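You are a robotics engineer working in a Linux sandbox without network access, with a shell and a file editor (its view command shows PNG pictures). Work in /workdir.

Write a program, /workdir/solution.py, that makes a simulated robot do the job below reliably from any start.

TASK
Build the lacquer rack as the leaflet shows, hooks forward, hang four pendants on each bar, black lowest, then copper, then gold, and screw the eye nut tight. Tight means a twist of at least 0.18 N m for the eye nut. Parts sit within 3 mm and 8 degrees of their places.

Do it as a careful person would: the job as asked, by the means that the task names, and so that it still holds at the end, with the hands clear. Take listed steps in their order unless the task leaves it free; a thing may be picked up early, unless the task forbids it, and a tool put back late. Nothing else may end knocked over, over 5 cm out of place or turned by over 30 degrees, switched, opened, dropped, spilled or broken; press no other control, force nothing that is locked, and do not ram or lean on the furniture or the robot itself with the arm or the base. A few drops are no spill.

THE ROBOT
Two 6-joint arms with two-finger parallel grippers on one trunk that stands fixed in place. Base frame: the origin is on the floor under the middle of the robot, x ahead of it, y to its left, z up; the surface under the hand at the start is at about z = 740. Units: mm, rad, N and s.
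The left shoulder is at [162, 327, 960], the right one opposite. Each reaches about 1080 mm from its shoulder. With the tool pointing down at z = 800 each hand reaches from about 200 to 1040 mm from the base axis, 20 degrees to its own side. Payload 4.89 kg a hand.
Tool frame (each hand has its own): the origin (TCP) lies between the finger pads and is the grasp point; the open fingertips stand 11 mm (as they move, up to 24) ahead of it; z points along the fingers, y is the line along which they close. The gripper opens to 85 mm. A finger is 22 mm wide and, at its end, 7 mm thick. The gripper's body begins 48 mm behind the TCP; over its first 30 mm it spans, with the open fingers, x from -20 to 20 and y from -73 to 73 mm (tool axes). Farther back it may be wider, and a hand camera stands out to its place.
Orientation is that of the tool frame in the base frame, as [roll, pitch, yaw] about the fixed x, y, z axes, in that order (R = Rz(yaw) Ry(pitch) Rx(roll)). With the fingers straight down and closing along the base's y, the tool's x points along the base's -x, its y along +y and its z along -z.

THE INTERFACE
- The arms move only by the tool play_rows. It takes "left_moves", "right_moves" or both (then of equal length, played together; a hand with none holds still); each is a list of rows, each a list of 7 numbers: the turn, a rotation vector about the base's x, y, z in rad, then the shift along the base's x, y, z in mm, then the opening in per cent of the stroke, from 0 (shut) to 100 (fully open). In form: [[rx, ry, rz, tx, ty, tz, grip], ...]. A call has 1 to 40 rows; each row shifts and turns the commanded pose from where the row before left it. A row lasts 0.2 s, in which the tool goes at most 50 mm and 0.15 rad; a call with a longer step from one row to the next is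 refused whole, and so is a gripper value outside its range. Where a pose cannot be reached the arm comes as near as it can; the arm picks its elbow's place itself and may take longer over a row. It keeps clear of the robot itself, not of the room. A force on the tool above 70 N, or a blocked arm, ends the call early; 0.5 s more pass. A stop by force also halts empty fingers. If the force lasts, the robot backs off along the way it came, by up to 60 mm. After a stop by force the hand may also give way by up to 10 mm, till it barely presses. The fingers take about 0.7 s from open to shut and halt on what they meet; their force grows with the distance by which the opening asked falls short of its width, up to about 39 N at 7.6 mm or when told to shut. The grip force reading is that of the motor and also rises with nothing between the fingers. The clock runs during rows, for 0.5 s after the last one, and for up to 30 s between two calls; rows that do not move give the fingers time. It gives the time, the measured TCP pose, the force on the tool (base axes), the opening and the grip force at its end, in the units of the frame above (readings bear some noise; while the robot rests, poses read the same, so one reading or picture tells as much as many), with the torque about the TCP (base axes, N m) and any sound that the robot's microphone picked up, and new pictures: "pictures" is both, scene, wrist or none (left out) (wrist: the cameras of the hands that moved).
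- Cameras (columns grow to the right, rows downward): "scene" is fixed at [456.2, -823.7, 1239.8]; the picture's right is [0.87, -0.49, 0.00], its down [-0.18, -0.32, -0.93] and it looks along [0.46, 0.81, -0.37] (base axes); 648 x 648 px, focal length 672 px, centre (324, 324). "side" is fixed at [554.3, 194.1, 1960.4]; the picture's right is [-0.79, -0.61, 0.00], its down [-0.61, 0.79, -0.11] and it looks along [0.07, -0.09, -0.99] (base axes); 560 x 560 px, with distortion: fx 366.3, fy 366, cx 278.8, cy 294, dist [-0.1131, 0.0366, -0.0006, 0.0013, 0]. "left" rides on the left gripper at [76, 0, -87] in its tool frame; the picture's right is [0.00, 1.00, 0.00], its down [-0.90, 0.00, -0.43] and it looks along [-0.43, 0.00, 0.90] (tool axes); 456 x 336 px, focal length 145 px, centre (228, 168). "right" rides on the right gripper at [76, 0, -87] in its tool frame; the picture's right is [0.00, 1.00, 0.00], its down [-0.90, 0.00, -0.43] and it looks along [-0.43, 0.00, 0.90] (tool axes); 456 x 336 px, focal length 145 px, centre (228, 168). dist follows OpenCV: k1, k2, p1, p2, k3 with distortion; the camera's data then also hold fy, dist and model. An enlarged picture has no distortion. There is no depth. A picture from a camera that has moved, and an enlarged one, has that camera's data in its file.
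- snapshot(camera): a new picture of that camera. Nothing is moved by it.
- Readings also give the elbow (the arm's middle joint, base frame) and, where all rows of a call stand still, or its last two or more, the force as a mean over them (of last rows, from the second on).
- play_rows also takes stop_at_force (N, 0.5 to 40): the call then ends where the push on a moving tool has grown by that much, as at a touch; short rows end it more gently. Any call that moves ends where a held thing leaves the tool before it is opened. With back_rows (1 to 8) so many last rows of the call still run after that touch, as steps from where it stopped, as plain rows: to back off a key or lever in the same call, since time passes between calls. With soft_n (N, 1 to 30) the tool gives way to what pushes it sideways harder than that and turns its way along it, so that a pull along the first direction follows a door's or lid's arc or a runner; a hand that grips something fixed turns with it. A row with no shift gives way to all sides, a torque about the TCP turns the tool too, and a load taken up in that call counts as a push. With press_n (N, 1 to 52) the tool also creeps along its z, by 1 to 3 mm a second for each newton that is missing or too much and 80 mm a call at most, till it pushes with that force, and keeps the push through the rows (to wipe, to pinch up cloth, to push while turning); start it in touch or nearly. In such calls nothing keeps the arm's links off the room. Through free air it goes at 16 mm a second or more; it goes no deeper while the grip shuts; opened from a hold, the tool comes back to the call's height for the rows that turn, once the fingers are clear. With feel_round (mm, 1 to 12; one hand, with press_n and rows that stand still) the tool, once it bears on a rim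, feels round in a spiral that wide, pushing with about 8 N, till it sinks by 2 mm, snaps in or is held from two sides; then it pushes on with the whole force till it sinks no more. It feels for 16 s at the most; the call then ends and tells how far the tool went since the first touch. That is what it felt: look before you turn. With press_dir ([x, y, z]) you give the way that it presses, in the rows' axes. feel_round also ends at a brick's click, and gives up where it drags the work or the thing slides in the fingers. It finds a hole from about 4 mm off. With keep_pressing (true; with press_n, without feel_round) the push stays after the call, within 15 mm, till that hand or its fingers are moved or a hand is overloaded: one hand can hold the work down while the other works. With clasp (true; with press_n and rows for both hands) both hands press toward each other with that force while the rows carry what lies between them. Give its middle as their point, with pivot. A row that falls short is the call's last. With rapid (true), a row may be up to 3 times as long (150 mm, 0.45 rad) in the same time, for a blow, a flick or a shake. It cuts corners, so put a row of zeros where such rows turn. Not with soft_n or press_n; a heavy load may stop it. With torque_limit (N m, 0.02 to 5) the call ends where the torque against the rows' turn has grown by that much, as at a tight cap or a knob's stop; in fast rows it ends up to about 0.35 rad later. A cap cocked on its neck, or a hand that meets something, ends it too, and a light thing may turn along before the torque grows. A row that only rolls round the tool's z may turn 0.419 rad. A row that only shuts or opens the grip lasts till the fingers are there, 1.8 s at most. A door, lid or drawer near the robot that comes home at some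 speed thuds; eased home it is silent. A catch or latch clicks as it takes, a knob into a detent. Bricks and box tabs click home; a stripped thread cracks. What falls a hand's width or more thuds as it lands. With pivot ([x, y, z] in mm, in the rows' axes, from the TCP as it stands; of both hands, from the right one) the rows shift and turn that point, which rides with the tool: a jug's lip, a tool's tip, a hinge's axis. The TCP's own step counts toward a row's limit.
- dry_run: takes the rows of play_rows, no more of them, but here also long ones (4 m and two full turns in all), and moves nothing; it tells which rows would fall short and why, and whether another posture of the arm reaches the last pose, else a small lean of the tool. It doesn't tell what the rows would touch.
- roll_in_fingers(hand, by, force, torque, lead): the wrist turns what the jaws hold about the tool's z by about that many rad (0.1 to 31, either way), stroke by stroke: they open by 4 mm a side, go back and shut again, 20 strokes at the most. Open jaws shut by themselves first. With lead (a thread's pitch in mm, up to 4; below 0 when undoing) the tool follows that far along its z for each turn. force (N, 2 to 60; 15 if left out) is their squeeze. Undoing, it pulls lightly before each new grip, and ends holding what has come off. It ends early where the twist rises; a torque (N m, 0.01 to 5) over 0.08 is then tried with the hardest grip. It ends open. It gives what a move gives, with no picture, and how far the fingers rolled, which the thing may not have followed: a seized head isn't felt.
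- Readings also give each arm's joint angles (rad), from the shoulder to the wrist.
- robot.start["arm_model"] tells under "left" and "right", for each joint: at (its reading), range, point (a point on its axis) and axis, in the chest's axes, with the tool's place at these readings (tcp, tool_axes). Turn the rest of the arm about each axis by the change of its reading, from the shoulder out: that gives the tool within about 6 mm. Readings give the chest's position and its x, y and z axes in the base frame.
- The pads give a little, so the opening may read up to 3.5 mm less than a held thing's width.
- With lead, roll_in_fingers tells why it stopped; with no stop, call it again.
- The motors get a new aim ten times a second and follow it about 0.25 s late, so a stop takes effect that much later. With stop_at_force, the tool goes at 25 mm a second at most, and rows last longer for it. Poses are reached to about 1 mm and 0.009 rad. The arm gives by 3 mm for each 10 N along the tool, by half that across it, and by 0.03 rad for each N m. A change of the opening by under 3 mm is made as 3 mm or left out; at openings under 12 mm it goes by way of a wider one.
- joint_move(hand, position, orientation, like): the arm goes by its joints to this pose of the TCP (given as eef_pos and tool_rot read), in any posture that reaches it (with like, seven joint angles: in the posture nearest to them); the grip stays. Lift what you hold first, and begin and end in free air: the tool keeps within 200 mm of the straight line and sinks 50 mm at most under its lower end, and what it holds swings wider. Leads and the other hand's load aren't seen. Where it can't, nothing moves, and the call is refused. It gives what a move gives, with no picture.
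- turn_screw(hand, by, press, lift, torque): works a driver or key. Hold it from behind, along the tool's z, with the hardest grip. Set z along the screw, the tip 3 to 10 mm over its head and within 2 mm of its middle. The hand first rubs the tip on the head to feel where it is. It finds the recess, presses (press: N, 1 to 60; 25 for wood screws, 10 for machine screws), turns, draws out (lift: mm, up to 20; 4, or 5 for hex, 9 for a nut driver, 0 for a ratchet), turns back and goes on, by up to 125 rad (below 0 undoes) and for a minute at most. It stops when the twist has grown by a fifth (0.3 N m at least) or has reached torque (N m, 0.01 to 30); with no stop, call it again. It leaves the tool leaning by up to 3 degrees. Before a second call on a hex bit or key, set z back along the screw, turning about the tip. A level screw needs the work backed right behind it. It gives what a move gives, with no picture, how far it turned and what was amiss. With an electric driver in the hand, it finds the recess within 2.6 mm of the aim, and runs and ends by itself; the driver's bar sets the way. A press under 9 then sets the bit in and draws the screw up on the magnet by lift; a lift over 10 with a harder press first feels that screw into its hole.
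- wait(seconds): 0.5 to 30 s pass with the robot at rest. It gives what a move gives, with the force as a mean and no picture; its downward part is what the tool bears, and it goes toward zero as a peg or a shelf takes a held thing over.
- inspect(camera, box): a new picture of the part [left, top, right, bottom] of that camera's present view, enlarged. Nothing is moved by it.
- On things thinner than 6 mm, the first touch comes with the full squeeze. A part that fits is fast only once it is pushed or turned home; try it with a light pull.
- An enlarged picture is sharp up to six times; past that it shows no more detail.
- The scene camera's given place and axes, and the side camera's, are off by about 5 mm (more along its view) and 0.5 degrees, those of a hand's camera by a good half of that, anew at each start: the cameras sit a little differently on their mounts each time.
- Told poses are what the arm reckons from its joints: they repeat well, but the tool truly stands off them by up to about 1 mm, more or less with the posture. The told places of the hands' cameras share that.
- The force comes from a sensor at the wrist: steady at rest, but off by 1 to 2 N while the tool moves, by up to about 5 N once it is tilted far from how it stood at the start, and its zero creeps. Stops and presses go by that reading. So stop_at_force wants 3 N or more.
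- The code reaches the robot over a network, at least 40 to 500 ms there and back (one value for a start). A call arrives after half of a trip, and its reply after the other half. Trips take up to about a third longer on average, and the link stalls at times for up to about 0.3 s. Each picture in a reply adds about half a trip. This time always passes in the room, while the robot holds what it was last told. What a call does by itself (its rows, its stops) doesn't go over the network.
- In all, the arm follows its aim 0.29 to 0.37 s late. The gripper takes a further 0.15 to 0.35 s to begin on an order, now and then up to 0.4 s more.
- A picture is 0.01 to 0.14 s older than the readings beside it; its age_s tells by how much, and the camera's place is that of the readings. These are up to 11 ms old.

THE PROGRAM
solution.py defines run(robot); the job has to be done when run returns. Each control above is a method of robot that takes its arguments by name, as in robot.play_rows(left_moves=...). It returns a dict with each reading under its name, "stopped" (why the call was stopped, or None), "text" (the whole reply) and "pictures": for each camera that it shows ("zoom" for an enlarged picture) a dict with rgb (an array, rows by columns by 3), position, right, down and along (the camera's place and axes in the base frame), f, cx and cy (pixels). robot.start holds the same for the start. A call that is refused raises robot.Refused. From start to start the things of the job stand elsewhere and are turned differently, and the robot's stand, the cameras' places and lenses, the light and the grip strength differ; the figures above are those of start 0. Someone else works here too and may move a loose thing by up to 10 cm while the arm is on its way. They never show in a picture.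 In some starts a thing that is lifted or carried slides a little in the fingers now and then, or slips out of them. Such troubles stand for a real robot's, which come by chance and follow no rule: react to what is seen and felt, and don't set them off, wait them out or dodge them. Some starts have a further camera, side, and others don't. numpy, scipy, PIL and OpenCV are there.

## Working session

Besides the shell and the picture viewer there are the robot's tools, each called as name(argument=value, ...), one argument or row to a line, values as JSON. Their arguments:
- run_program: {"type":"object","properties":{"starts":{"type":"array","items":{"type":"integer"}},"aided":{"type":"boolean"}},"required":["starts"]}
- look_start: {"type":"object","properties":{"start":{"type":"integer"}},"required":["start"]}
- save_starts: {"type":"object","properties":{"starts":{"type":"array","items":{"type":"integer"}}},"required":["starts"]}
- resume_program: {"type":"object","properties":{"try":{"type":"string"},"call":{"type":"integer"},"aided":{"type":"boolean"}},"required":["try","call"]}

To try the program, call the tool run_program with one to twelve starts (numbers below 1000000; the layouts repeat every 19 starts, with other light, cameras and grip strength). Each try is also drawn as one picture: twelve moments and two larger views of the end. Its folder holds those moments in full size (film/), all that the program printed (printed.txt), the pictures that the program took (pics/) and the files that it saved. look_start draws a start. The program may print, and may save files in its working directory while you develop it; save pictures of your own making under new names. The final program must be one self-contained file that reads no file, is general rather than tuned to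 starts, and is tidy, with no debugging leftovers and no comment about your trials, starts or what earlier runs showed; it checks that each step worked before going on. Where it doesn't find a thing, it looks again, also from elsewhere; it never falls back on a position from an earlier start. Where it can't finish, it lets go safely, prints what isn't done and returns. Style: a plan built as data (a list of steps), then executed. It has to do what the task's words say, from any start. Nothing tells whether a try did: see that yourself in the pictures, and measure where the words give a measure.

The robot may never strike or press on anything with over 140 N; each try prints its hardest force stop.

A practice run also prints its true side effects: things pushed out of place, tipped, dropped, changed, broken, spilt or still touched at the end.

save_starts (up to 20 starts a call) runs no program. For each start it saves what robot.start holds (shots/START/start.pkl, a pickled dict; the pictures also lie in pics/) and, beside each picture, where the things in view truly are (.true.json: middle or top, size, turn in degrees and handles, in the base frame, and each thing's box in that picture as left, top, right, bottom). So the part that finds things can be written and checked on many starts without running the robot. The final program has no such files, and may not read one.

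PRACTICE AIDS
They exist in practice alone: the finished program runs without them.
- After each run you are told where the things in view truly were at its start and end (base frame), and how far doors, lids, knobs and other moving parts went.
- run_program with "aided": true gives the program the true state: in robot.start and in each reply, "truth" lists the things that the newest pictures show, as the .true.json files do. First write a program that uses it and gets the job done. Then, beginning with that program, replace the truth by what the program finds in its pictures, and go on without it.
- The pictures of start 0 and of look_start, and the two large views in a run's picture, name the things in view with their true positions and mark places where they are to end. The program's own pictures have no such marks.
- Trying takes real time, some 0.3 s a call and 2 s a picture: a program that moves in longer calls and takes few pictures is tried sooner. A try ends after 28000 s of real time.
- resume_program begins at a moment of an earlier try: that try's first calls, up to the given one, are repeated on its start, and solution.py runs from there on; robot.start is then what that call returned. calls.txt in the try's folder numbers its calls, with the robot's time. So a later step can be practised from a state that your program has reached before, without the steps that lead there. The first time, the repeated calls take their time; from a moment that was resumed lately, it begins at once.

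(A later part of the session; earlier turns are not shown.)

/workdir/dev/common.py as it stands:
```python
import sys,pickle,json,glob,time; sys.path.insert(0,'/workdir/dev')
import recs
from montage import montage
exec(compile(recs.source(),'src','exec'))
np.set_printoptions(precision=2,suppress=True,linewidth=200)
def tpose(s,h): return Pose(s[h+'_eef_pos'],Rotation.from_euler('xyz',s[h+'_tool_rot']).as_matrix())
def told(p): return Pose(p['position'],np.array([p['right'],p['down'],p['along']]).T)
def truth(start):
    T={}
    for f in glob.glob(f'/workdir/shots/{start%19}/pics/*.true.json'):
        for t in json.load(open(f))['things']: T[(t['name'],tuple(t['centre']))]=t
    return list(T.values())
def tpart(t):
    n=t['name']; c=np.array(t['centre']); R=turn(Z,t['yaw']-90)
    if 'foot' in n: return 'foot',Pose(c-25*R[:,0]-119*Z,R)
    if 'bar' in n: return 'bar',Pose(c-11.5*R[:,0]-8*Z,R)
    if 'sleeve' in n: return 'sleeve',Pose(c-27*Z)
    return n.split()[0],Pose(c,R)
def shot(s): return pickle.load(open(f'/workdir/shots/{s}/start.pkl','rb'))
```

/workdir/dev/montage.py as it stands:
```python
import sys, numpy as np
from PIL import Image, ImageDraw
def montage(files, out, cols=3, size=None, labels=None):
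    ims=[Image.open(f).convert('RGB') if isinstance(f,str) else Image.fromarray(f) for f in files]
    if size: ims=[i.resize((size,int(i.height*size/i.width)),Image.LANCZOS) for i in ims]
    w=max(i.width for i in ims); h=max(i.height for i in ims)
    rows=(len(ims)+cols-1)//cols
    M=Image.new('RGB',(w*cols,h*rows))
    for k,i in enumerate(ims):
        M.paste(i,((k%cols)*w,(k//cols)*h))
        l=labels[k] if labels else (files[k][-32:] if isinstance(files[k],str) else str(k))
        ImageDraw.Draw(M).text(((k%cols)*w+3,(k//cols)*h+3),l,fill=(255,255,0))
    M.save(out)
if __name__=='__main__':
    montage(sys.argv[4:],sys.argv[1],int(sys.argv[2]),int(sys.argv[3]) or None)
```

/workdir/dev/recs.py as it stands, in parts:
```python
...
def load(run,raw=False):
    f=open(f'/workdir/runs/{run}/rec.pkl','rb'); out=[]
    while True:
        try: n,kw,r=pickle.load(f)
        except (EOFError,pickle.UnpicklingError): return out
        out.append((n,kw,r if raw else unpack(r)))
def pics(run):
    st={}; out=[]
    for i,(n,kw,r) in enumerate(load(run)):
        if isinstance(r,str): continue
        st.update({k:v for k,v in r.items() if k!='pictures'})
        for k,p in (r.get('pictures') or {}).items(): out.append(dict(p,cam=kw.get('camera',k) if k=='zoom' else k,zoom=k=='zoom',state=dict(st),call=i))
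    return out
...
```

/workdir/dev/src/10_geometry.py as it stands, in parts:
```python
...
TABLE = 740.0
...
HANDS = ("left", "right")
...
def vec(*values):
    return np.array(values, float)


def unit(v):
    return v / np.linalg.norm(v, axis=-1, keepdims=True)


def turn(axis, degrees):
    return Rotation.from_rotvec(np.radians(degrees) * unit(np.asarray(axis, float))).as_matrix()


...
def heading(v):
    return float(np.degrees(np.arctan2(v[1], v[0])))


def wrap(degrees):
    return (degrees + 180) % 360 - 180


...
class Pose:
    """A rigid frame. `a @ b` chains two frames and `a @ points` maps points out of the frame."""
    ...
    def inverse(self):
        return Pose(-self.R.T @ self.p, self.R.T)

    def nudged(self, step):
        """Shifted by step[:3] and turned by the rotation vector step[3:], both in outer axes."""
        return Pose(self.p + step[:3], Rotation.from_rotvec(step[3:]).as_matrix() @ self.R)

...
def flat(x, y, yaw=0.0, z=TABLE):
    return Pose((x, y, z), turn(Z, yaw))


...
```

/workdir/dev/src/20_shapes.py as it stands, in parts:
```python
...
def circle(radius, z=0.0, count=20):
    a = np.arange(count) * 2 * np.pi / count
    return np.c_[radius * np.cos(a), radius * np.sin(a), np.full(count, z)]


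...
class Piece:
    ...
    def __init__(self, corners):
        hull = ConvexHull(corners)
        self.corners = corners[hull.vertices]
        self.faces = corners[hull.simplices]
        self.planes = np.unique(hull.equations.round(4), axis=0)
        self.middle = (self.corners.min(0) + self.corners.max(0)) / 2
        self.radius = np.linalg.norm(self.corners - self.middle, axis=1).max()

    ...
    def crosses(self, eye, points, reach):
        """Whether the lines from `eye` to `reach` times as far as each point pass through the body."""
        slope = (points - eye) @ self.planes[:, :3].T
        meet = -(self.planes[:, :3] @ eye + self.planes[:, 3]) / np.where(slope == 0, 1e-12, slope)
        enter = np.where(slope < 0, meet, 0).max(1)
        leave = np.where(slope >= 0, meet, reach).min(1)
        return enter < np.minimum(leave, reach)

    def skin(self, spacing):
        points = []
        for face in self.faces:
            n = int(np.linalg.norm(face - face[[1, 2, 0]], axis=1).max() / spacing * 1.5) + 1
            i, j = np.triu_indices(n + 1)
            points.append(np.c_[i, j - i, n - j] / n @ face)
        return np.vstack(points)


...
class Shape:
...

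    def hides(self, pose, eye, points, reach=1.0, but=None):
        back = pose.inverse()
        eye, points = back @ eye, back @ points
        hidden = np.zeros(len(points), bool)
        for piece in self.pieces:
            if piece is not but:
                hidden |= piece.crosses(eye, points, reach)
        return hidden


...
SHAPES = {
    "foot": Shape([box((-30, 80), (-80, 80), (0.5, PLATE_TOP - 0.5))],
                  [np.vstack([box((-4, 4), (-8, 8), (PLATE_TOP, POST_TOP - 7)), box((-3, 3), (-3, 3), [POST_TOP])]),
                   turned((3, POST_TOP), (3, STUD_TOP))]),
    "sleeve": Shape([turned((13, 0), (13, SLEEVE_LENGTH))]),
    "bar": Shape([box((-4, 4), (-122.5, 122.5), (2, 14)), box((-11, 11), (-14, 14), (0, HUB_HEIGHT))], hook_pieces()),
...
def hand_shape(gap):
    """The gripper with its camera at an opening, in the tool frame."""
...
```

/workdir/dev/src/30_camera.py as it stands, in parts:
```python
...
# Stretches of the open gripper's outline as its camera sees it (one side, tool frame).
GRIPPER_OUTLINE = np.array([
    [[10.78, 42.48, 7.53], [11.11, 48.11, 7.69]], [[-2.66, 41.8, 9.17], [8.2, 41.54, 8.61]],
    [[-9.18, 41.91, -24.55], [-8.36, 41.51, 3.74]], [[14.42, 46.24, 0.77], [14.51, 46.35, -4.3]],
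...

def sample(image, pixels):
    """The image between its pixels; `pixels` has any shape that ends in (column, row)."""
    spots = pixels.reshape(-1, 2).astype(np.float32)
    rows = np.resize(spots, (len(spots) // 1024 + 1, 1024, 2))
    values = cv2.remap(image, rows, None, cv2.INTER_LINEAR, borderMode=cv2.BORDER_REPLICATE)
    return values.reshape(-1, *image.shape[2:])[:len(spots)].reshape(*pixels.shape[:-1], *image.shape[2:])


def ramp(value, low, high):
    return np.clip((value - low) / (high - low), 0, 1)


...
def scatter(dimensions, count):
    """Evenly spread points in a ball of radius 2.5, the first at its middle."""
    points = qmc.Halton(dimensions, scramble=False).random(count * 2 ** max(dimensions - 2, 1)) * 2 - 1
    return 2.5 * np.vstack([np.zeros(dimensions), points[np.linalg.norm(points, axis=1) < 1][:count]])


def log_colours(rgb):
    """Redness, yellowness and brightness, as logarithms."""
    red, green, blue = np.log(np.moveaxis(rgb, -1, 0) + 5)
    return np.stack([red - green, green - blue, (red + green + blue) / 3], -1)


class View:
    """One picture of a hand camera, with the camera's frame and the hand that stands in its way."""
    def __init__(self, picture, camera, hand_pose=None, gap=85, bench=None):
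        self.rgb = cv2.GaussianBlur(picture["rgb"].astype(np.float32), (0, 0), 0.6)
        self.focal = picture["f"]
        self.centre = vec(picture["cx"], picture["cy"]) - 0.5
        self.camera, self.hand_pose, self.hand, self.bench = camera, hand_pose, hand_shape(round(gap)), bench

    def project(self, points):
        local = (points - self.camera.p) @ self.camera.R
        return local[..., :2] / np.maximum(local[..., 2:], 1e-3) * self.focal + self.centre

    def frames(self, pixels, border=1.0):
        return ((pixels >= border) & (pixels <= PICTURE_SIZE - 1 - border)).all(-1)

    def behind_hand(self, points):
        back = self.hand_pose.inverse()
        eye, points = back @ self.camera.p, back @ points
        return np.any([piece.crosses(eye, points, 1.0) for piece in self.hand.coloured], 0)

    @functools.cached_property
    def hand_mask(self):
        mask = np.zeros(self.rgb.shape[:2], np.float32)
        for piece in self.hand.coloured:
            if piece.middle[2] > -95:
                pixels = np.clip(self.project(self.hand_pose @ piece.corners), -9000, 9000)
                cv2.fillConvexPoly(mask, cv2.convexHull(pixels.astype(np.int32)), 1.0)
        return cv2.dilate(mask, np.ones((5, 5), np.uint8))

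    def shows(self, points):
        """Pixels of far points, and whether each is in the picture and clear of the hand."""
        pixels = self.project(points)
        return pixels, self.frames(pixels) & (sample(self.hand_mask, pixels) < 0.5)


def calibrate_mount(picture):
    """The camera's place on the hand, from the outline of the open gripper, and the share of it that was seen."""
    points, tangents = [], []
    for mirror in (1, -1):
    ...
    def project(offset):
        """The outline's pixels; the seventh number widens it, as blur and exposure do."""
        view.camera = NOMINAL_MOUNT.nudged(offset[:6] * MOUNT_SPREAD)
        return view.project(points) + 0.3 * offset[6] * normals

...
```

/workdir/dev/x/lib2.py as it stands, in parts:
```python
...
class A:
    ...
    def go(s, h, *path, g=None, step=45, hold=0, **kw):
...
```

```bash
cd /workdir; python3 - <<'E'
import pickle,re
G=pickle.load(open('/tmp/go.pkl','rb')).round(2).tolist()
s=open('dev/src/30_camera.py').read()
i=s.index('GRIPPER_OUTLINE = '); j=s.index('def sample')
s=s[:i]+'GRIPPER_OUTLINE = np.array([\n'+',\n'.join('    '+', '.join(str(x) for x in G[k:k+2]) for k in range(0,10,2))+'])\n\n\n'+s[j:]
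open('dev/src/30_camera.py','w').write(s)
E
cat >> dev/common.py <<'E'
def survey_views(run,zoom=True):
    P=recs.pics(run); M={}
    for p in P:
        if p['cam'] in HANDS and 280<p['f']<300 and p['cam'] not in M: M[p['cam']]=calibrate_mount(p)[0]
    V=[]
    for p in P:
        if p['cam'] in HANDS and (200<p['f']<280 if zoom else p['f']<200):
            h=p['cam']; T=tpose(p['state'],h); v=View(p,T@M[h],T,p['state'][h+'_finger_gap']); v.name=h; v.raw=p['rgb']; V.append(v)
    return V
E
cat > /tmp/a.py <<'E'
exec(open('dev/common.py').read())
for s in range(4):
    V=survey_views(f'009_start{s}'); T=[tpart(t) for t in truth(s)]
    g=np.stack(np.meshgrid(np.arange(450,1000,5.),np.arange(-450,450,5.),[740.]),-1).reshape(-1,3)
    for h in HANDS:
        C={}; L=[]
        for v in V:
            if v.name!=h: continue
            px,ok=v.shows(g)
            if ok.sum()<500: continue
            lc=log_colours(v.rgb); c=sample(lc,px[ok]); w=np.median(c,0); k=(np.abs(c-w)[:,:2]<[.12,.2]).all(1); w=np.median(c[k],0); L.append(np.r_[w[:2],np.exp(w[2])])
            C.setdefault('wood',[]).append(c[k]-w)
            for n,P in T:
                pts={'foot':box((20,60),(-60,0,60),[16]),'bar':box([0],(-90,-60,60,90),[13]),'sleeve':circle(11,35,6)}.get(n,box([0],(-13,13),(10,14)))
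                px,ok=v.shows(P@pts); C.setdefault(n,[]).append(sample(lc,px)[ok]-w)
                if n=='black': px,ok=v.shows(P@box((-18,18),(-27,27),[-11])); C.setdefault('stand',[]).append(sample(lc,px)[ok]-w)
        print(s,h,np.array(L).T.round(2).tolist())
        print('  ',' | '.join(n+' '+' '.join('%.2f:%.2f'%tuple(x) for x in np.percentile(np.vstack(c),(2,98) if n=='wood' else (20,80),axis=0).T) for n,c in sorted(C.items())))
E
python3 /tmp/a.py
```

```text
0 left [[0.1599999964237213, 0.1599999964237213, 0.17000000178813934, 0.1599999964237213, 0.1599999964237213, 0.1599999964237213], [0.38999998569488525, 0.38999998569488525, 0.38999998569488525, 0.3700000047683716, 0.36000001430511475, 0.3700000047683716], [145.8800048828125, 145.94000244140625, 123.68000030517578, 137.47999572753906, 123.25, 126.6500015258789]]
   bar -0.80:-0.72 0.10:0.13 -0.31:-0.19 | black -0.07:0.00 -0.24:-0.11 -1.61:-1.06 | copper 0.25:0.51 -0.01:0.30 -0.80:-0.17 | foot -0.26:-0.25 -0.41:-0.39 -0.37:-0.18 | gold 0.02:0.12 0.45:0.68 -0.59:-0.29 | sleeve -0.18:-0.12 -0.29:-0.20 -0.34:0.35 | stand 0.01:0.05 -0.11:-0.02 -0.66:-0.40 | wood -0.08:0.04 -0.14:0.08 -0.76:0.21
0 right [[0.18000000715255737, 0.18000000715255737, 0.18000000715255737, 0.18000000715255737, 0.18000000715255737, 0.18000000715255737], [0.4099999964237213, 0.4099999964237213, 0.4000000059604645, 0.4000000059604645, 0.38999998569488525, 0.38999998569488525], [120.58000183105469, 112.0199966430664, 104.08000183105469, 104.87999725341797, 91.47000122070312, 86.38999938964844]]
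   bar -0.92:-0.77 0.14:0.18 -0.35:-0.21 | black -0.09:0.00 -0.29:-0.16 -1.64:-0.87 | copper 0.25:0.54 -0.01:0.29 -0.80:-0.05 | foot -0.28:-0.27 -0.42:-0.40 -0.40:-0.29 | gold 0.01:0.10 0.41:0.57 -0.42:-0.25 | sleeve -0.18:-0.14 -0.32:-0.27 0.06:0.37 | stand 0.01:0.05 -0.09:-0.00 -0.69:-0.37 | wood -0.04:0.05 -0.11:0.08 -0.74:0.26
1 left [[0.20000000298023224, 0.20999999344348907, 0.20999999344348907, 0.20999999344348907, 0.20999999344348907, 0.20999999344348907], [0.3799999952316284, 0.3799999952316284, 0.3799999952316284, 0.36000001430511475, 0.36000001430511475, 0.3700000047683716], [127.94000244140625, 112.52999877929688, 99.05000305175781, 98.68000030517578, 106.0999984741211, 101.19000244140625]]
   bar -0.80:-0.71 0.07:0.12 -0.23:-0.15 | black -0.09:0.00 -0.30:-0.17 -1.62:-1.20 | copper 0.39:0.60 0.04:0.33 -0.84:-0.42 | foot -0.27:-0.25 -0.42:-0.40 -0.46:-0.32 | gold -0.02:0.11 0.24:0.58 -0.41:-0.09 | sleeve -0.18:-0.11 -0.33:-0.22 -0.02:0.45 | stand 0.01:0.06 -0.13:-0.05 -0.77:-0.55 | wood -0.09:0.05 -0.15:0.08 -0.85:0.30
1 right [[0.1899999976158142, 0.20000000298023224, 0.20000000298023224, 0.20000000298023224, 0.20000000298023224, 0.20000000298023224], [0.38999998569488525, 0.3799999952316284, 0.3700000047683716, 0.3700000047683716, 0.36000001430511475, 0.36000001430511475], [118.69000244140625, 120.66999816894531, 111.41999816894531, 111.31999969482422, 96.66999816894531, 99.44999694824219]]
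   bar -0.90:-0.80 0.11:0.17 -0.42:-0.20 | black -0.08:0.01 -0.30:-0.18 -1.70:-1.06 | copper 0.36:0.56 0.03:0.28 -0.84:-0.36 | foot -0.28:-0.26 -0.42:-0.41 -0.48:-0.39 | gold -0.02:0.09 0.35:0.48 -0.49:-0.09 | sleeve -0.18:-0.14 -0.32:-0.26 -0.03:0.45 | stand -0.00:0.04 -0.14:-0.01 -0.82:-0.34 | wood -0.04:0.05 -0.12:0.08 -0.84:0.28
2 left [[0.1599999964237213, 0.17000000178813934, 0.17000000178813934, 0.17000000178813934, 0.1599999964237213, 0.17000000178813934], [0.3799999952316284, 0.3799999952316284, 0.3799999952316284, 0.3799999952316284, 0.36000001430511475, 0.3799999952316284], [114.29000091552734, 115.19000244140625, 102.66999816894531, 110.38999938964844, 114.51000213623047, 103.62999725341797]]
   bar -0.86:-0.75 0.06:0.13 -0.26:-0.11 | black -0.11:-0.02 -0.29:-0.12 -1.64:-1.17 | copper 0.30:0.58 0.01:0.35 -0.79:-0.33 | foot -0.27:-0.25 -0.44:-0.40 -0.31:-0.23 | gold -0.05:0.13 0.18:0.70 -0.57:0.06 | sleeve -0.18:-0.12 -0.32:-0.22 -0.07:0.48 | stand -0.00:0.04 -0.12:-0.03 -0.69:-0.40 | wood -0.10:0.05 -0.17:0.08 -0.80:0.33
2 right [[0.18000000715255737, 0.1899999976158142, 0.1899999976158142, 0.1899999976158142, 0.1899999976158142, 0.1899999976158142], [0.38999998569488525, 0.38999998569488525, 0.3799999952316284, 0.3799999952316284, 0.3799999952316284, 0.3799999952316284], [136.64999389648438, 118.70999908447266, 116.16000366210938, 112.20999908447266, 102.91999816894531, 105.36000061035156]]
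   bar -0.90:-0.78 0.10:0.17 -0.36:-0.18 | black -0.11:-0.01 -0.32:-0.17 -1.78:-1.00 | copper 0.32:0.58 -0.02:0.32 -0.82:-0.27 | foot -0.27:-0.26 -0.43:-0.41 -0.40:-0.32 | gold -0.03:0.11 0.17:0.58 -0.44:0.04 | sleeve -0.18:-0.13 -0.33:-0.25 0.06:0.49 | stand 0.00:0.04 -0.15:-0.03 -0.81:-0.34 | wood -0.05:0.06 -0.15:0.08 -0.88:0.28
3 left [[0.23000000417232513, 0.2199999988079071, 0.23000000417232513, 0.23000000417232513, 0.23000000417232513, 0.23999999463558197], [0.4399999976158142, 0.44999998807907104, 0.4399999976158142, 0.4300000071525574, 0.4300000071525574, 0.4300000071525574], [184.3699951171875, 186.3699951171875, 168.02000427246094, 169.39999389648438, 172.63999938964844, 155.5800018310547]]
   bar -0.81:-0.74 0.08:0.11 -0.19:-0.11 | black -0.09:0.03 -0.30:-0.13 -1.55:-1.03 | copper 0.30:0.54 0.01:0.26 -0.72:-0.24 | foot -0.25:-0.23 -0.41:-0.39 -0.40:-0.30 | gold 0.02:0.07 0.48:0.61 -0.55:-0.29 | sleeve -0.22:-0.12 -0.38:-0.26 0.03:0.38 | stand 0.01:0.07 -0.12:-0.03 -0.67:-0.49 | wood -0.11:0.05 -0.14:0.08 -0.79:0.21
3 right [[0.20999999344348907, 0.20999999344348907, 0.20999999344348907, 0.20999999344348907, 0.2199999988079071, 0.20999999344348907], [0.4300000071525574, 0.4300000071525574, 0.41999998688697815, 0.41999998688697815, 0.41999998688697815, 0.41999998688697815], [132.25, 137.7100067138672, 119.6500015258789, 124.04000091552734, 97.19000244140625, 94.22000122070312]]
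   bar -0.90:-0.84 0.12:0.17 -0.35:-0.20 | black -0.09:0.00 -0.32:-0.19 -1.64:-1.06 | copper 0.30:0.59 0.00:0.30 -0.81:-0.21 | foot -0.27:-0.25 -0.42:-0.40 -0.50:-0.38 | gold -0.02:0.12 0.31:0.62 -0.57:-0.17 | sleeve -0.17:-0.14 -0.33:-0.29 0.02:0.45 | stand 0.01:0.06 -0.13:-0.02 -0.75:-0.37 | wood -0.04:0.06 -0.12:0.09 -0.81:0.26
```

```bash
cd /workdir; python3 - <<'E'
s=open('dev/src/20_shapes.py').read()
s=s.replace('''        self.middle = (''','''        # Each edge, with the planes of the two faces that meet in it.
        face, corner = np.nonzero(hull.neighbors > np.arange(len(hull.neighbors))[:, None])
        self.edges = corners[hull.simplices[face[:, None], (corner[:, None] + (1, 2)) % 3]]
        self.sides = hull.equations[np.c_[face, hull.neighbors[face, corner]]]
        self.middle = (''')
s=s.replace('''    def skin(self, spacing):''','''    def contour(self, eye):
        """The edges that bound the body as seen from `eye`."""
        facing = self.sides @ np.r_[eye, 1] > 0
        return self.edges[facing[:, 0] != facing[:, 1]]

    def skin(self, spacing):''')
s=s.replace('''    def hides(self, pose, eye, points, reach=1.0, but=None):
        back = pose.inverse()
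        eye, points = back @ eye, back @ points
        hidden = np.zeros(len(points), bool)
        for piece in self.pieces:
            if piece is not but:
                hidden |= piece.crosses(eye, points, reach)
        return hidden
''','''    def hides(self, pose, eye, points, reach=1.0):
        back = pose.inverse()
        eye, points = back @ eye, back @ points
        rays, hidden = unit(points - eye), np.zeros(len(points), bool)
        for piece in self.pieces:
            to_middle = piece.middle - eye
            near = to_middle @ to_middle - (rays @ to_middle) ** 2 < piece.radius ** 2
            if near.any():
                hidden[near] |= piece.crosses(eye, points[near], reach)
        return hidden
''')
open('dev/src/20_shapes.py','w').write(s)
s=open('dev/src/30_camera.py').read()
s=s.replace('''    def behind_hand(self, points):
        back = self.hand_pose.inverse()
        eye, points = back @ self.camera.p, back @ points
        return np.any([piece.crosses(eye, points, 1.0) for piece in self.hand.coloured], 0)
''','''    def behind_hand(self, points):
        back = self.hand_pose.inverse()
        eye, points = back @ self.camera.p, back @ points
        return np.any([piece.crosses(eye, points, 0.99) for piece in self.hand.coloured], 0)

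    @functools.cached_property
    def tint(self):
        """Each pixel's colour against that of the bare bench."""
        colours = log_colours(self.rgb) - self.bench.astype(np.float32)
        wood = (np.abs(colours) < (0.06, 0.12, 0.8)).all(-1)
        if wood.mean() > 0.1:
            colours[..., 2] -= np.median(colours[wood, 2])
        return colours

    def likeness(self, colour):
        """How much each pixel looks like a colour, from 0 to 1."""
        if colour not in self.masks:
            mask = np.ones(self.rgb.shape[:2], np.float32)
            for channel, none, full in COLOURS[colour]:
                mask *= ramp(self.tint[..., channel], none, full)
            self.masks[colour] = mask
        return self.masks[colour]
''')
s=s.replace("hand_shape(round(gap)), bench\n","hand_shape(round(gap)), bench\n        self.masks = {}\n")
s=s.replace('''

def sample(''','''
RED, YELLOW, LIGHT = range(3)
# A colour is a product of ramps (channel, value that counts for nothing, value that counts in full).
COLOURS = {
    "wood": [(RED, -0.09, -0.05), (RED, 0.10, 0.06), (YELLOW, -0.17, -0.11), (YELLOW, 0.17, 0.11), (LIGHT, -0.9, -0.6)],
    "green": [(RED, -0.2, -0.5), (YELLOW, -0.35, -0.15)],
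    "slate": [(RED, -0.08, -0.17), (RED, -0.5, -0.38), (YELLOW, -0.18, -0.32), (YELLOW, -0.75, -0.55), (LIGHT, 0.15, -0.1)],
    "white": [(RED, -0.38, -0.28), (YELLOW, -0.08, -0.22), (YELLOW, -0.65, -0.48), (LIGHT, -0.8, -0.3)],
    "gold": [(RED, -0.25, -0.12), (RED, 0.3, 0.17), (YELLOW, 0.08, 0.3)],
    "copper": [(RED, 0.12, 0.3)],
    "black": [(LIGHT, -0.75, -1.15), (RED, 0.25, 0.12), (YELLOW, 0.2, 0.05)],
    "brown": [(RED, -0.1, -0.03), (YELLOW, -0.35, -0.2), (LIGHT, -0.2, -0.45)],
}


def sample(''',1)
open('dev/src/30_camera.py','w').write(s)
E
cat > dev/src/40_fit.py <<'E'


# ---------------------------------------------------------------- fitting a shape to pictures

OPPONENT = np.array([[0.33, 0.33, 0.33], [1.6, -1.6, 0], [0.5, 0.9, -1.4]], np.float32)


def freedoms(frame=None, **spread):
    """Ways in which a pose may be off, as rows (shift, turn): x, y, z in mm and rx, ry, rz in degrees."""
    axes = np.eye(3) if frame is None else frame
    rows = [np.r_[size * axes[:, "xyz".index(name)], 0, 0, 0] if len(name) == 1 else
            np.r_[0, 0, 0, np.radians(size) * axes[:, "xyz".index(name[1])]] for name, size in spread.items()]
    return np.array(rows)


def outline(shape, pose, view, others=()):
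    """The visible outline: its points, their outward normals in the picture, and which are of the shape's colour."""
    eye = pose.inverse() @ view.camera.p
    loops = [(piece.contour(eye), piece.middle, 1, piece in shape.coloured) for piece in shape.pieces]
    loops += [(np.stack([rim, np.roll(rim, 1, 0)], 1), rim.mean(0), -1, True) for rim in shape.holes]
    found = []
    for edges, middle, outward, coloured in loops:
        if not len(edges):
            continue
        ends = np.clip(view.project(pose @ edges), -600, 1000)
        run = np.r_[0, np.cumsum(np.linalg.norm(ends[:, 1] - ends[:, 0], axis=1) + 1e-6)]
        spacing = max(2.0, run[-1] / 220)
        where = np.interp(np.arange(spacing / 2, run[-1], spacing), run, np.arange(len(run)))
        a, b = edges[where.astype(int)].transpose(1, 0, 2)
        normal = unit(np.cross(b - a, a - eye))
        normal *= outward * np.sign(((a - middle) * normal).sum(1))[:, None]
        found.append(np.c_[a + (where % 1)[:, None] * (b - a), normal, np.full((len(a), 2), (coloured, outward))])
    found = np.vstack(found)
    found = found[view.frames(view.project(pose @ found[:, :3]), 3)]
    points, normals = pose @ found[:, :3], found[:, 3:6] @ pose.R.T
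    beside = points + 0.4 * normals
    hidden = shape.hides(pose, view.camera.p, beside, 10.0) & (found[:, 7] > 0) | view.behind_hand(beside)
    for other, place in others:
        hidden |= other.hides(place, view.camera.p, beside, 0.99)
    return points[~hidden], unit(normals @ view.camera.R[:, :2])[~hidden], found[~hidden, 6] > 0


def edge_profile(view, colour, points, normals, coloured, steps):
    """The strength of colour edges along each normal, and how well each suits the rim of that colour."""
    lines = view.project(points)[:, None] + steps[:, None] * normals[:, None]
    shift = normals[:, None]
    strength = np.linalg.norm((sample(view.rgb, lines + shift) - sample(view.rgb, lines - shift)) @ OPPONENT.T, axis=-1)
    strength /= (sample(view.rgb, lines + 4 * shift) + sample(view.rgb, lines - 4 * shift)).mean(-1) / 2 + 15
    inside, outside = (sample(view.likeness(colour), lines + side * shift) for side in (-1.5, 2.0))
    suits = np.where(coloured[:, None], (0.2 + 0.8 * inside) * (1 - 0.6 * outside), 0.6)
    return strength, suits * ramp(strength, 0.04, 0.22) * view.frames(lines)


@dataclass
class Fit:
    pose: Pose
    match: float = 0.0   # how much of the outline of the shape's colour lies on suitable edges
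    extra: float = 0.0   # the same for the other pieces
    count: int = 0       # how many points of the outline were in view


def fit(shape, colour, pose, views, free, others=()):
    """Moves a pose within its freedoms till the shape's outline lies on the edges in the views."""
    start, offset, result = pose, np.zeros(len(free)), Fit(pose)
    for scale in (1.0, 0.45, 0.2, 0.08, 0, 0):
        pose, rows = start.nudged(offset @ free), []
        for view in views:
            points, normals, coloured = outline(shape, pose, view, others)
            if coloured.sum() >= 8:
                moved = points + 0.01 * (free[:, None, :3] + np.cross(free[:, None, 3:], points - pose.p))
                slopes = ((view.project(moved) - view.project(points)) * normals).sum(-1).T / 0.01
                rows.append((view, points, normals, coloured, slopes))
        if not rows:
            return Fit(start)
        if scale:
            trials = scale * scatter(len(free), 700)
            score = np.zeros(len(trials))
            for view, points, normals, coloured, slopes in rows:
                swing = scale * np.linalg.norm(slopes, axis=1)
                reach = int(min(2.5 * swing.max(), 150)) + 2
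                _, table = edge_profile(view, colour, points, normals, coloured, np.arange(-reach, reach + 1.0))
                slack = 0.08 * len(free) * np.median(swing)
                table = ndimage.maximum_filter1d(table, 2 * int(slack / 2) + 1)
                table = ndimage.gaussian_filter1d(table, 0.5 + slack / 2)
                index = np.clip(np.rint(slopes @ trials.T).astype(int) + reach, 0, 2 * reach)
                score += np.take_along_axis(table, index, 1).sum(0)
            offset = offset + trials[np.argmax(score * (1 - 0.01 * ((offset + trials) ** 2).sum(1)))]
            continue
        steps, gathered = np.arange(-3, 3.01, 0.25), []
        for view, points, normals, coloured, slopes in rows:
            strength, table = edge_profile(view, colour, points, normals, coloured, steps)
            best = np.argmax(table * np.sqrt(strength) * np.exp(-steps ** 2 / 12), 1)
            strength = strength * (np.abs(steps - steps[best, None]) <= 1.01)
            peak = np.maximum(strength - 0.7 * strength.max(1, keepdims=True), 0)
            gathered.append(np.c_[peak @ steps / (peak.sum(1) + 1e-9), table[np.arange(len(best)), best], coloured, slopes])
        miss, trust, coloured, slopes = np.split(np.vstack(gathered), (1, 2, 3), 1)
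        step = np.zeros(len(free))
        for _ in range(4):
            left = miss[:, 0] - slopes @ step
            weights = trust[:, 0] / (1 + (left / 1.5) ** 2) ** 2 * min(1, 60 / len(left))
            step += np.linalg.solve(slopes.T @ (slopes * weights[:, None]) + np.eye(len(free)),
                                    slopes.T @ (weights * left) - offset - step)
        offset = offset + step
        hits, coloured = trust[:, 0] * ramp(np.abs(left), 2.5, 1.0), coloured[:, 0] > 0
        result = Fit(start.nudged(offset @ free), hits[coloured].mean(),
                     hits[~coloured].sum() / (np.sum(~coloured) + 5) / 0.6, int(coloured.sum()))
    return result
E
cat > dev/src/45_survey.py <<'E'


# ---------------------------------------------------------------- finding things on the bench

CELL = 2.5
BENCH = np.stack(np.meshgrid(np.arange(200, 1200, CELL), np.arange(-660, 660, CELL), [TABLE], indexing="ij"), -1)[:, :, 0]


@dataclass
class Rest:
    """A way in which a kind of thing lies on the bench."""
    name: str
    pose: Pose            # the thing's frame when its middle is over the origin, at yaw zero
    yaw_step: float       # how finely its top view must be turned to find it
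    twins: tuple = (0,)   # turns that give nearly the same top view


RESTS = {
    "stand": [Rest("upright", Pose(), 6)],
    "foot": [Rest("upright", Pose((-25, 0, 0)), 6, (0, 180))],
    "bar": [Rest("upright", Pose(), 3, (0, 180))],
    "sleeve": [Rest("upright", Pose(), 360), Rest("lying", Pose((-27, 0, 13), turn(Y, 90)), 15)],
    "nut": [Rest("lying", Pose((-17, 0, 16.5), turn(Y, 108.6)), 30, tuple(range(0, 360, 45))),
            Rest("upright", Pose(), 360, (0, 45, 90, 135))],
    "pendant": [Rest("lying", Pose((0, 0, 1.5), turn(Y, -90)), 360, tuple(range(0, 360, 60)))],
}
KIND_COLOUR = {"stand": "brown", "foot": "slate", "bar": "green", "sleeve": "white", "nut": "gold"}


def bench_colour(views):
    """The commonest colour that a camera sees in the bench's plane."""
    seen = []
    for view in views:
        pixels, shown = view.shows(BENCH[100:320:4, 80:-80:4].reshape(-1, 3))
        seen.append(log_colours(sample(view.rgb, pixels[shown])))
    seen = np.vstack(seen)
    seen = seen[(seen[:, RED] > 0.03) & (seen[:, YELLOW] > 0.15)]
    near = (np.abs(seen - np.median(seen, 0)) < (0.08, 0.15, 1.0)).all(1)
    return np.median(seen[near], 0)


def top_view(views, colours, height):
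    """How much the bench looks like these colours from above, at a height over it."""
    points = BENCH + height * Z
    total, weight = np.zeros((2, *BENCH.shape[:2]), np.float32)
    for view in views:
        pixels, shown = view.shows(points)
        steep = shown * np.abs(unit(points - view.camera.p)[..., 2]) ** 4
        total += steep * sample(np.max([view.likeness(colour) for colour in colours], 0), pixels)
        weight += steep
    return total / (weight + 0.02)


def likely_places(views, shape, colours, rest, count):
    """The places (x, y, yaw) where the top view looks most like the shape."""
    bodies = [rest.pose @ piece.corners for piece in shape.coloured]
    height = (np.vstack(bodies)[:, 2].max() + np.vstack(bodies)[:, 2].min()) / 2
    picture = top_view(views, colours, 30 if len(colours) > 1 else height)
    half = int(np.linalg.norm(np.vstack(bodies)[:, :2], axis=1).max() / CELL) + 8
    yaws, scores = np.arange(0, 180, rest.yaw_step), []
    for yaw in yaws:
        stamp = np.zeros((2 * half + 1, 2 * half + 1), np.uint8)
        for body in bodies:
            cells = (body @ turn(Z, yaw).T)[:, 1::-1] / CELL + half
            cv2.fillConvexPoly(stamp, cv2.convexHull((cells * 16).astype(np.int32)), 1, shift=4)
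        away = ndimage.distance_transform_edt(stamp == 0)
        around = (away > 2) & (away < 7)
        scores.append(cv2.filter2D(picture, -1, stamp / stamp.sum() - around / around.sum()))
    best = np.max(scores, 0)
    peaks = np.argwhere((best == ndimage.maximum_filter(best, 11)) & (best > 0.12))
    peaks = sorted(map(tuple, peaks), key=lambda cell: -best[cell])[:count]
    return [(*BENCH[cell][:2], yaws[np.argmax([score[cell] for score in scores])]) for cell in peaks]


def spot(views, kind, colour, rest, x, y, yaw, others=(), spread=3.0):
    """The best fit of a thing that rests near a place, among the twins of its rest."""
    shape, place = SHAPES[kind], vec(x, y, TABLE + 15)
    views = [view for view in views if view.frames(view.project(place), -20)]
    views = sorted(views, key=lambda view: np.linalg.norm(view.camera.p - place) / view.focal)[:4]
    size = np.linalg.norm((rest.pose @ shape.corners)[:, :2], axis=1).max()
    free = freedoms(x=spread, y=spread, rz=np.degrees(spread / size) * 1.5)
    if kind == "sleeve" and rest.name == "upright":
        free = free[:2]
    fits = [fit(shape, colour, flat(x, y, yaw + twin) @ rest.pose, views, free, others) for twin in rest.twins]
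    return max(fits, key=lambda found: found.match + found.extra / 2)


def search(views, kind, colour, rests, count, others=()):
    """Fits of the things of a kind that the views show, as (fit, rest), the best first."""
    colours = ["brown", "black", "copper", "gold"] if kind == "stand" else [colour]
    found = [(spot(views, kind, colour, rest, *place, others), rest)
             for rest in rests for place in likely_places(views, SHAPES[kind], colours, rest, count)]
    return sorted(found, key=lambda pair: -pair[0].match)
E
cat >> dev/common.py <<'E'
def with_bench(V):
    for h in HANDS:
        b=bench_colour([v for v in V if v.name==h])
        for v in V:
            if v.name==h: v.bench=b
    return V
def draw(v,items,k=2,crop=None):
    im=cv2.resize(getattr(v,'raw',v.rgb.astype('u1')),None,fx=k,fy=k,interpolation=cv2.INTER_CUBIC); U=[]
    for shape,pose,*o in items:
        p,n,c=outline(shape,pose,v,*o); uv=(v.project(p)+.5)*k-.5; U.append(uv)
        for u,cc in zip(uv,c): im[int(round(u[1])),int(round(u[0]))]=(255,0,255) if cc else (0,255,255)
    if crop:
        U=np.vstack(U); m=((U.min(0)+U.max(0))/2 if len(U) else np.array([400,300])).astype(int); x=np.clip(m[0]-crop//2,0,im.shape[1]-crop); y=np.clip(m[1]-crop//2,0,im.shape[0]-crop); im=im[y:y+crop,x:x+crop]
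    return im
E
cat > /tmp/a.py <<'E'
exec(open('dev/common.py').read())
for s in map(int,sys.argv[1:]):
    V=with_bench(survey_views(f'009_start{s}')); T=[tpart(t) for t in truth(s)]
    for kind,n in (('stand',5),('foot',3),('bar',7),('sleeve',12),('nut',10)):
        t=time.time(); F=search(V,kind,KIND_COLOUR[kind],RESTS[kind][:1],n); out=[]
        for f,r in F[:dict(stand=3,foot=2,bar=4,sleeve=5,nut=3)[kind]]:
            d=[P for k,P in T if k==kind and np.linalg.norm(P.p-f.pose.p)<60]; d=sorted(d,key=lambda P:np.linalg.norm(P.p-f.pose.p))
            yaw=heading(f.pose.R[:,2] if kind=='nut' else f.pose.R[:,0])
            out.append(f"{f.match:.2f}/{f.extra:.2f}/{f.count} "+(f"err {(f.pose.p-d[0].p)[:2]} {wrap(yaw-heading(d[0].R[:,0])):.1f}" if d else f"AT {f.pose.p[:2].round(1)} {yaw:.0f}"))
        print(s,kind,f'{time.time()-t:.1f}s',' | '.join(out))
E
python3 /tmp/a.py 0 1 2 3
```

```text
0 stand 1.0s 0.57/0.76/428 AT [ 841.4 -224.6] 0 | 0.50/0.70/411 AT [846.3 186.4] -0 | 0.07/0.02/166 AT [226.9 270.9] 59
0 foot 0.8s 0.89/0.83/520 err [0.31 0.06] -0.4 | 0.37/0.11/130 AT [ 229.2 -255.5] 179
0 bar 2.1s 0.97/0.91/246 err [-0.46  0.49] 0.1 | 0.96/0.89/349 err [-0.    0.09] -0.1 | 0.94/0.94/608 err [-0.31 -0.17] -0.1 | 0.33/0.02/461 AT [442.1   5. ] -180
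0 sleeve 0.4s 0.90/0.00/170 err [-0.29 -0.24] 0.0 | 0.90/0.00/106 err [-0.16  0.66] 0.0 | 0.87/0.00/112 err [-0.19 -0.26] 0.0 | 0.40/0.00/52 AT [ 976.6 -566.5] 0 | 0.35/0.00/60 AT [ 975.3 -620.7] 0
0 nut 4.6s 0.81/0.00/163 AT [1090.6 -275.6] -62 | 0.42/0.00/76 AT [1062.6 -649.2] 50 | 0.30/0.00/186 AT [ 817.4 -520.2] -142
1 stand 0.8s 0.57/0.78/433 AT [794.6  85.5] 0 | 0.51/0.86/520 AT [ 792.8 -324.6] 0 | 0.08/0.15/166 AT [223.7 267. ] 60
1 foot 0.8s 0.88/0.76/452 err [-0.64  0.25] 0.7 | 0.38/0.07/129 AT [ 231.5 -255.6] 179
1 bar 1.9s 0.95/0.87/394 err [-0.05  0.16] 0.1 | 0.94/0.89/435 err [-0.14 -0.16] -0.4 | 0.94/0.84/557 err [0.23 0.32] 0.3 | 0.43/0.07/180 AT [254.1 610. ] -90
1 sleeve 0.4s 0.96/0.00/167 err [-0.84 -0.63] 0.0 | 0.94/0.00/86 err [-0.11  0.05] 0.0 | 0.93/0.00/117 err [-0.55 -0.32] 0.0 | 0.48/0.00/52 AT [203.5 323.3] 0 | 0.37/0.00/69 AT [239.7 204.9] 0
1 nut 4.6s 0.66/0.00/192 AT [1109.4 -382.6] -168 | 0.34/0.00/111 AT [ 735.1 -641.4] -92 | 0.31/0.00/164 AT [ 767.5 -620.9] -139
2 stand 0.8s 0.61/0.52/506 AT [697.6  84.9] -0 | 0.50/0.84/530 AT [ 691.3 -325. ] -0 | 0.16/0.08/104 AT [ 191.  -244.4] 0
2 foot 0.8s 0.92/0.91/451 err [-1.22  0.39] -0.5 | 0.41/0.02/128 AT [ 219.2 -256.6] -90
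2 bar 1.8s 0.98/0.91/506 err [-0.37 -0.68] -0.1 | 0.97/0.90/549 err [-0.41  0.25] -0.6 | 0.94/0.84/666 err [-1.25 -0.22] 0.3 | 0.41/0.06/185 AT [296.7 495.2] 180
2 sleeve 0.4s 0.96/0.00/82 err [-0.63 -0.43] 0.0 | 0.96/0.00/97 err [ 0.56 -0.5 ] 0.0 | 0.89/0.00/200 err [-1.63  0.47] 0.0 | 0.52/0.00/54 AT [200.6 323.5] 0 | 0.45/0.00/42 AT [1173.9 -633.3] 0
2 nut 3.1s 0.77/0.00/259 AT [ 775.8 -394.2] 150 | 0.47/0.00/74 AT [1081.9 -607.1] -7 | 0.46/0.00/66 AT [1191.7 -663.1] 170
3 stand 0.8s 0.61/0.74/441 AT [797.3  85.7] 0 | 0.60/0.71/524 AT [ 796.7 -324.4] -0 | 0.06/0.04/169 AT [234.1 270.1] 56
3 foot 0.7s 0.88/0.86/441 err [0.2  0.42] 0.1 | 0.45/0.11/128 AT [ 221.7 -256.4] -90
3 bar 1.9s 0.97/0.91/447 err [0.62 0.57] -0.5 | 0.96/0.89/404 err [1.18 1.34] 0.1 | 0.91/0.81/675 err [-0.72 -0.58] 0.4 | 0.38/0.03/368 AT [395.5   9.9] -180
3 sleeve 0.4s 0.97/0.00/108 err [0.57 0.5 ] 0.0 | 0.96/0.00/108 err [-0.15  0.66] 0.0 | 0.90/0.00/109 err [-0.09 -0.34] 0.0 | 0.38/0.00/55 AT [ 918.5 -615. ] 0 | 0.37/0.00/86 AT [852.4 580.7] 0
3 nut 3.6s 0.83/0.00/137 AT [ 958.  -394.9] 93 | 0.30/0.00/248 AT [ 901.7 -313.9] -109 | 0.30/0.00/222 AT [861.3  63.2] 83
```

```bash
cd /workdir; cat > /tmp/a.py <<'E'
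exec(open('dev/common.py').read())
out=[]
for s,cx,cy in ((0,845,-20),(1,795,-120)):
    V=with_bench(survey_views(f'009_start{s}'))
    for y in (cy-205,):
        P=flat(cx,y); vs=sorted([v for v in V if v.frames(v.project(P.p),40)],key=lambda v:np.linalg.norm(v.camera.p-P.p))[:3]
        out+=[draw(v,[(SHAPES['stand'],P)],4,620) for v in vs]
montage(out,'dev/v/m1.png',3)
out=[]
for s in range(4):
    V=with_bench(survey_views(f'009_start{s}')); P=search(V,'nut','gold',RESTS['nut'][:1],4)[0][0].pose
    vs=sorted([v for v in V if v.frames(v.project(P.p),10)],key=lambda v:np.linalg.norm(v.camera.p-P.p))[:2]
    out+=[draw(v,[(SHAPES['nut'],P)],6,400) for v in vs]
montage(out,'dev/v/m2.png',4)
E
python3 /tmp/a.py
```

```text
(no output)
```

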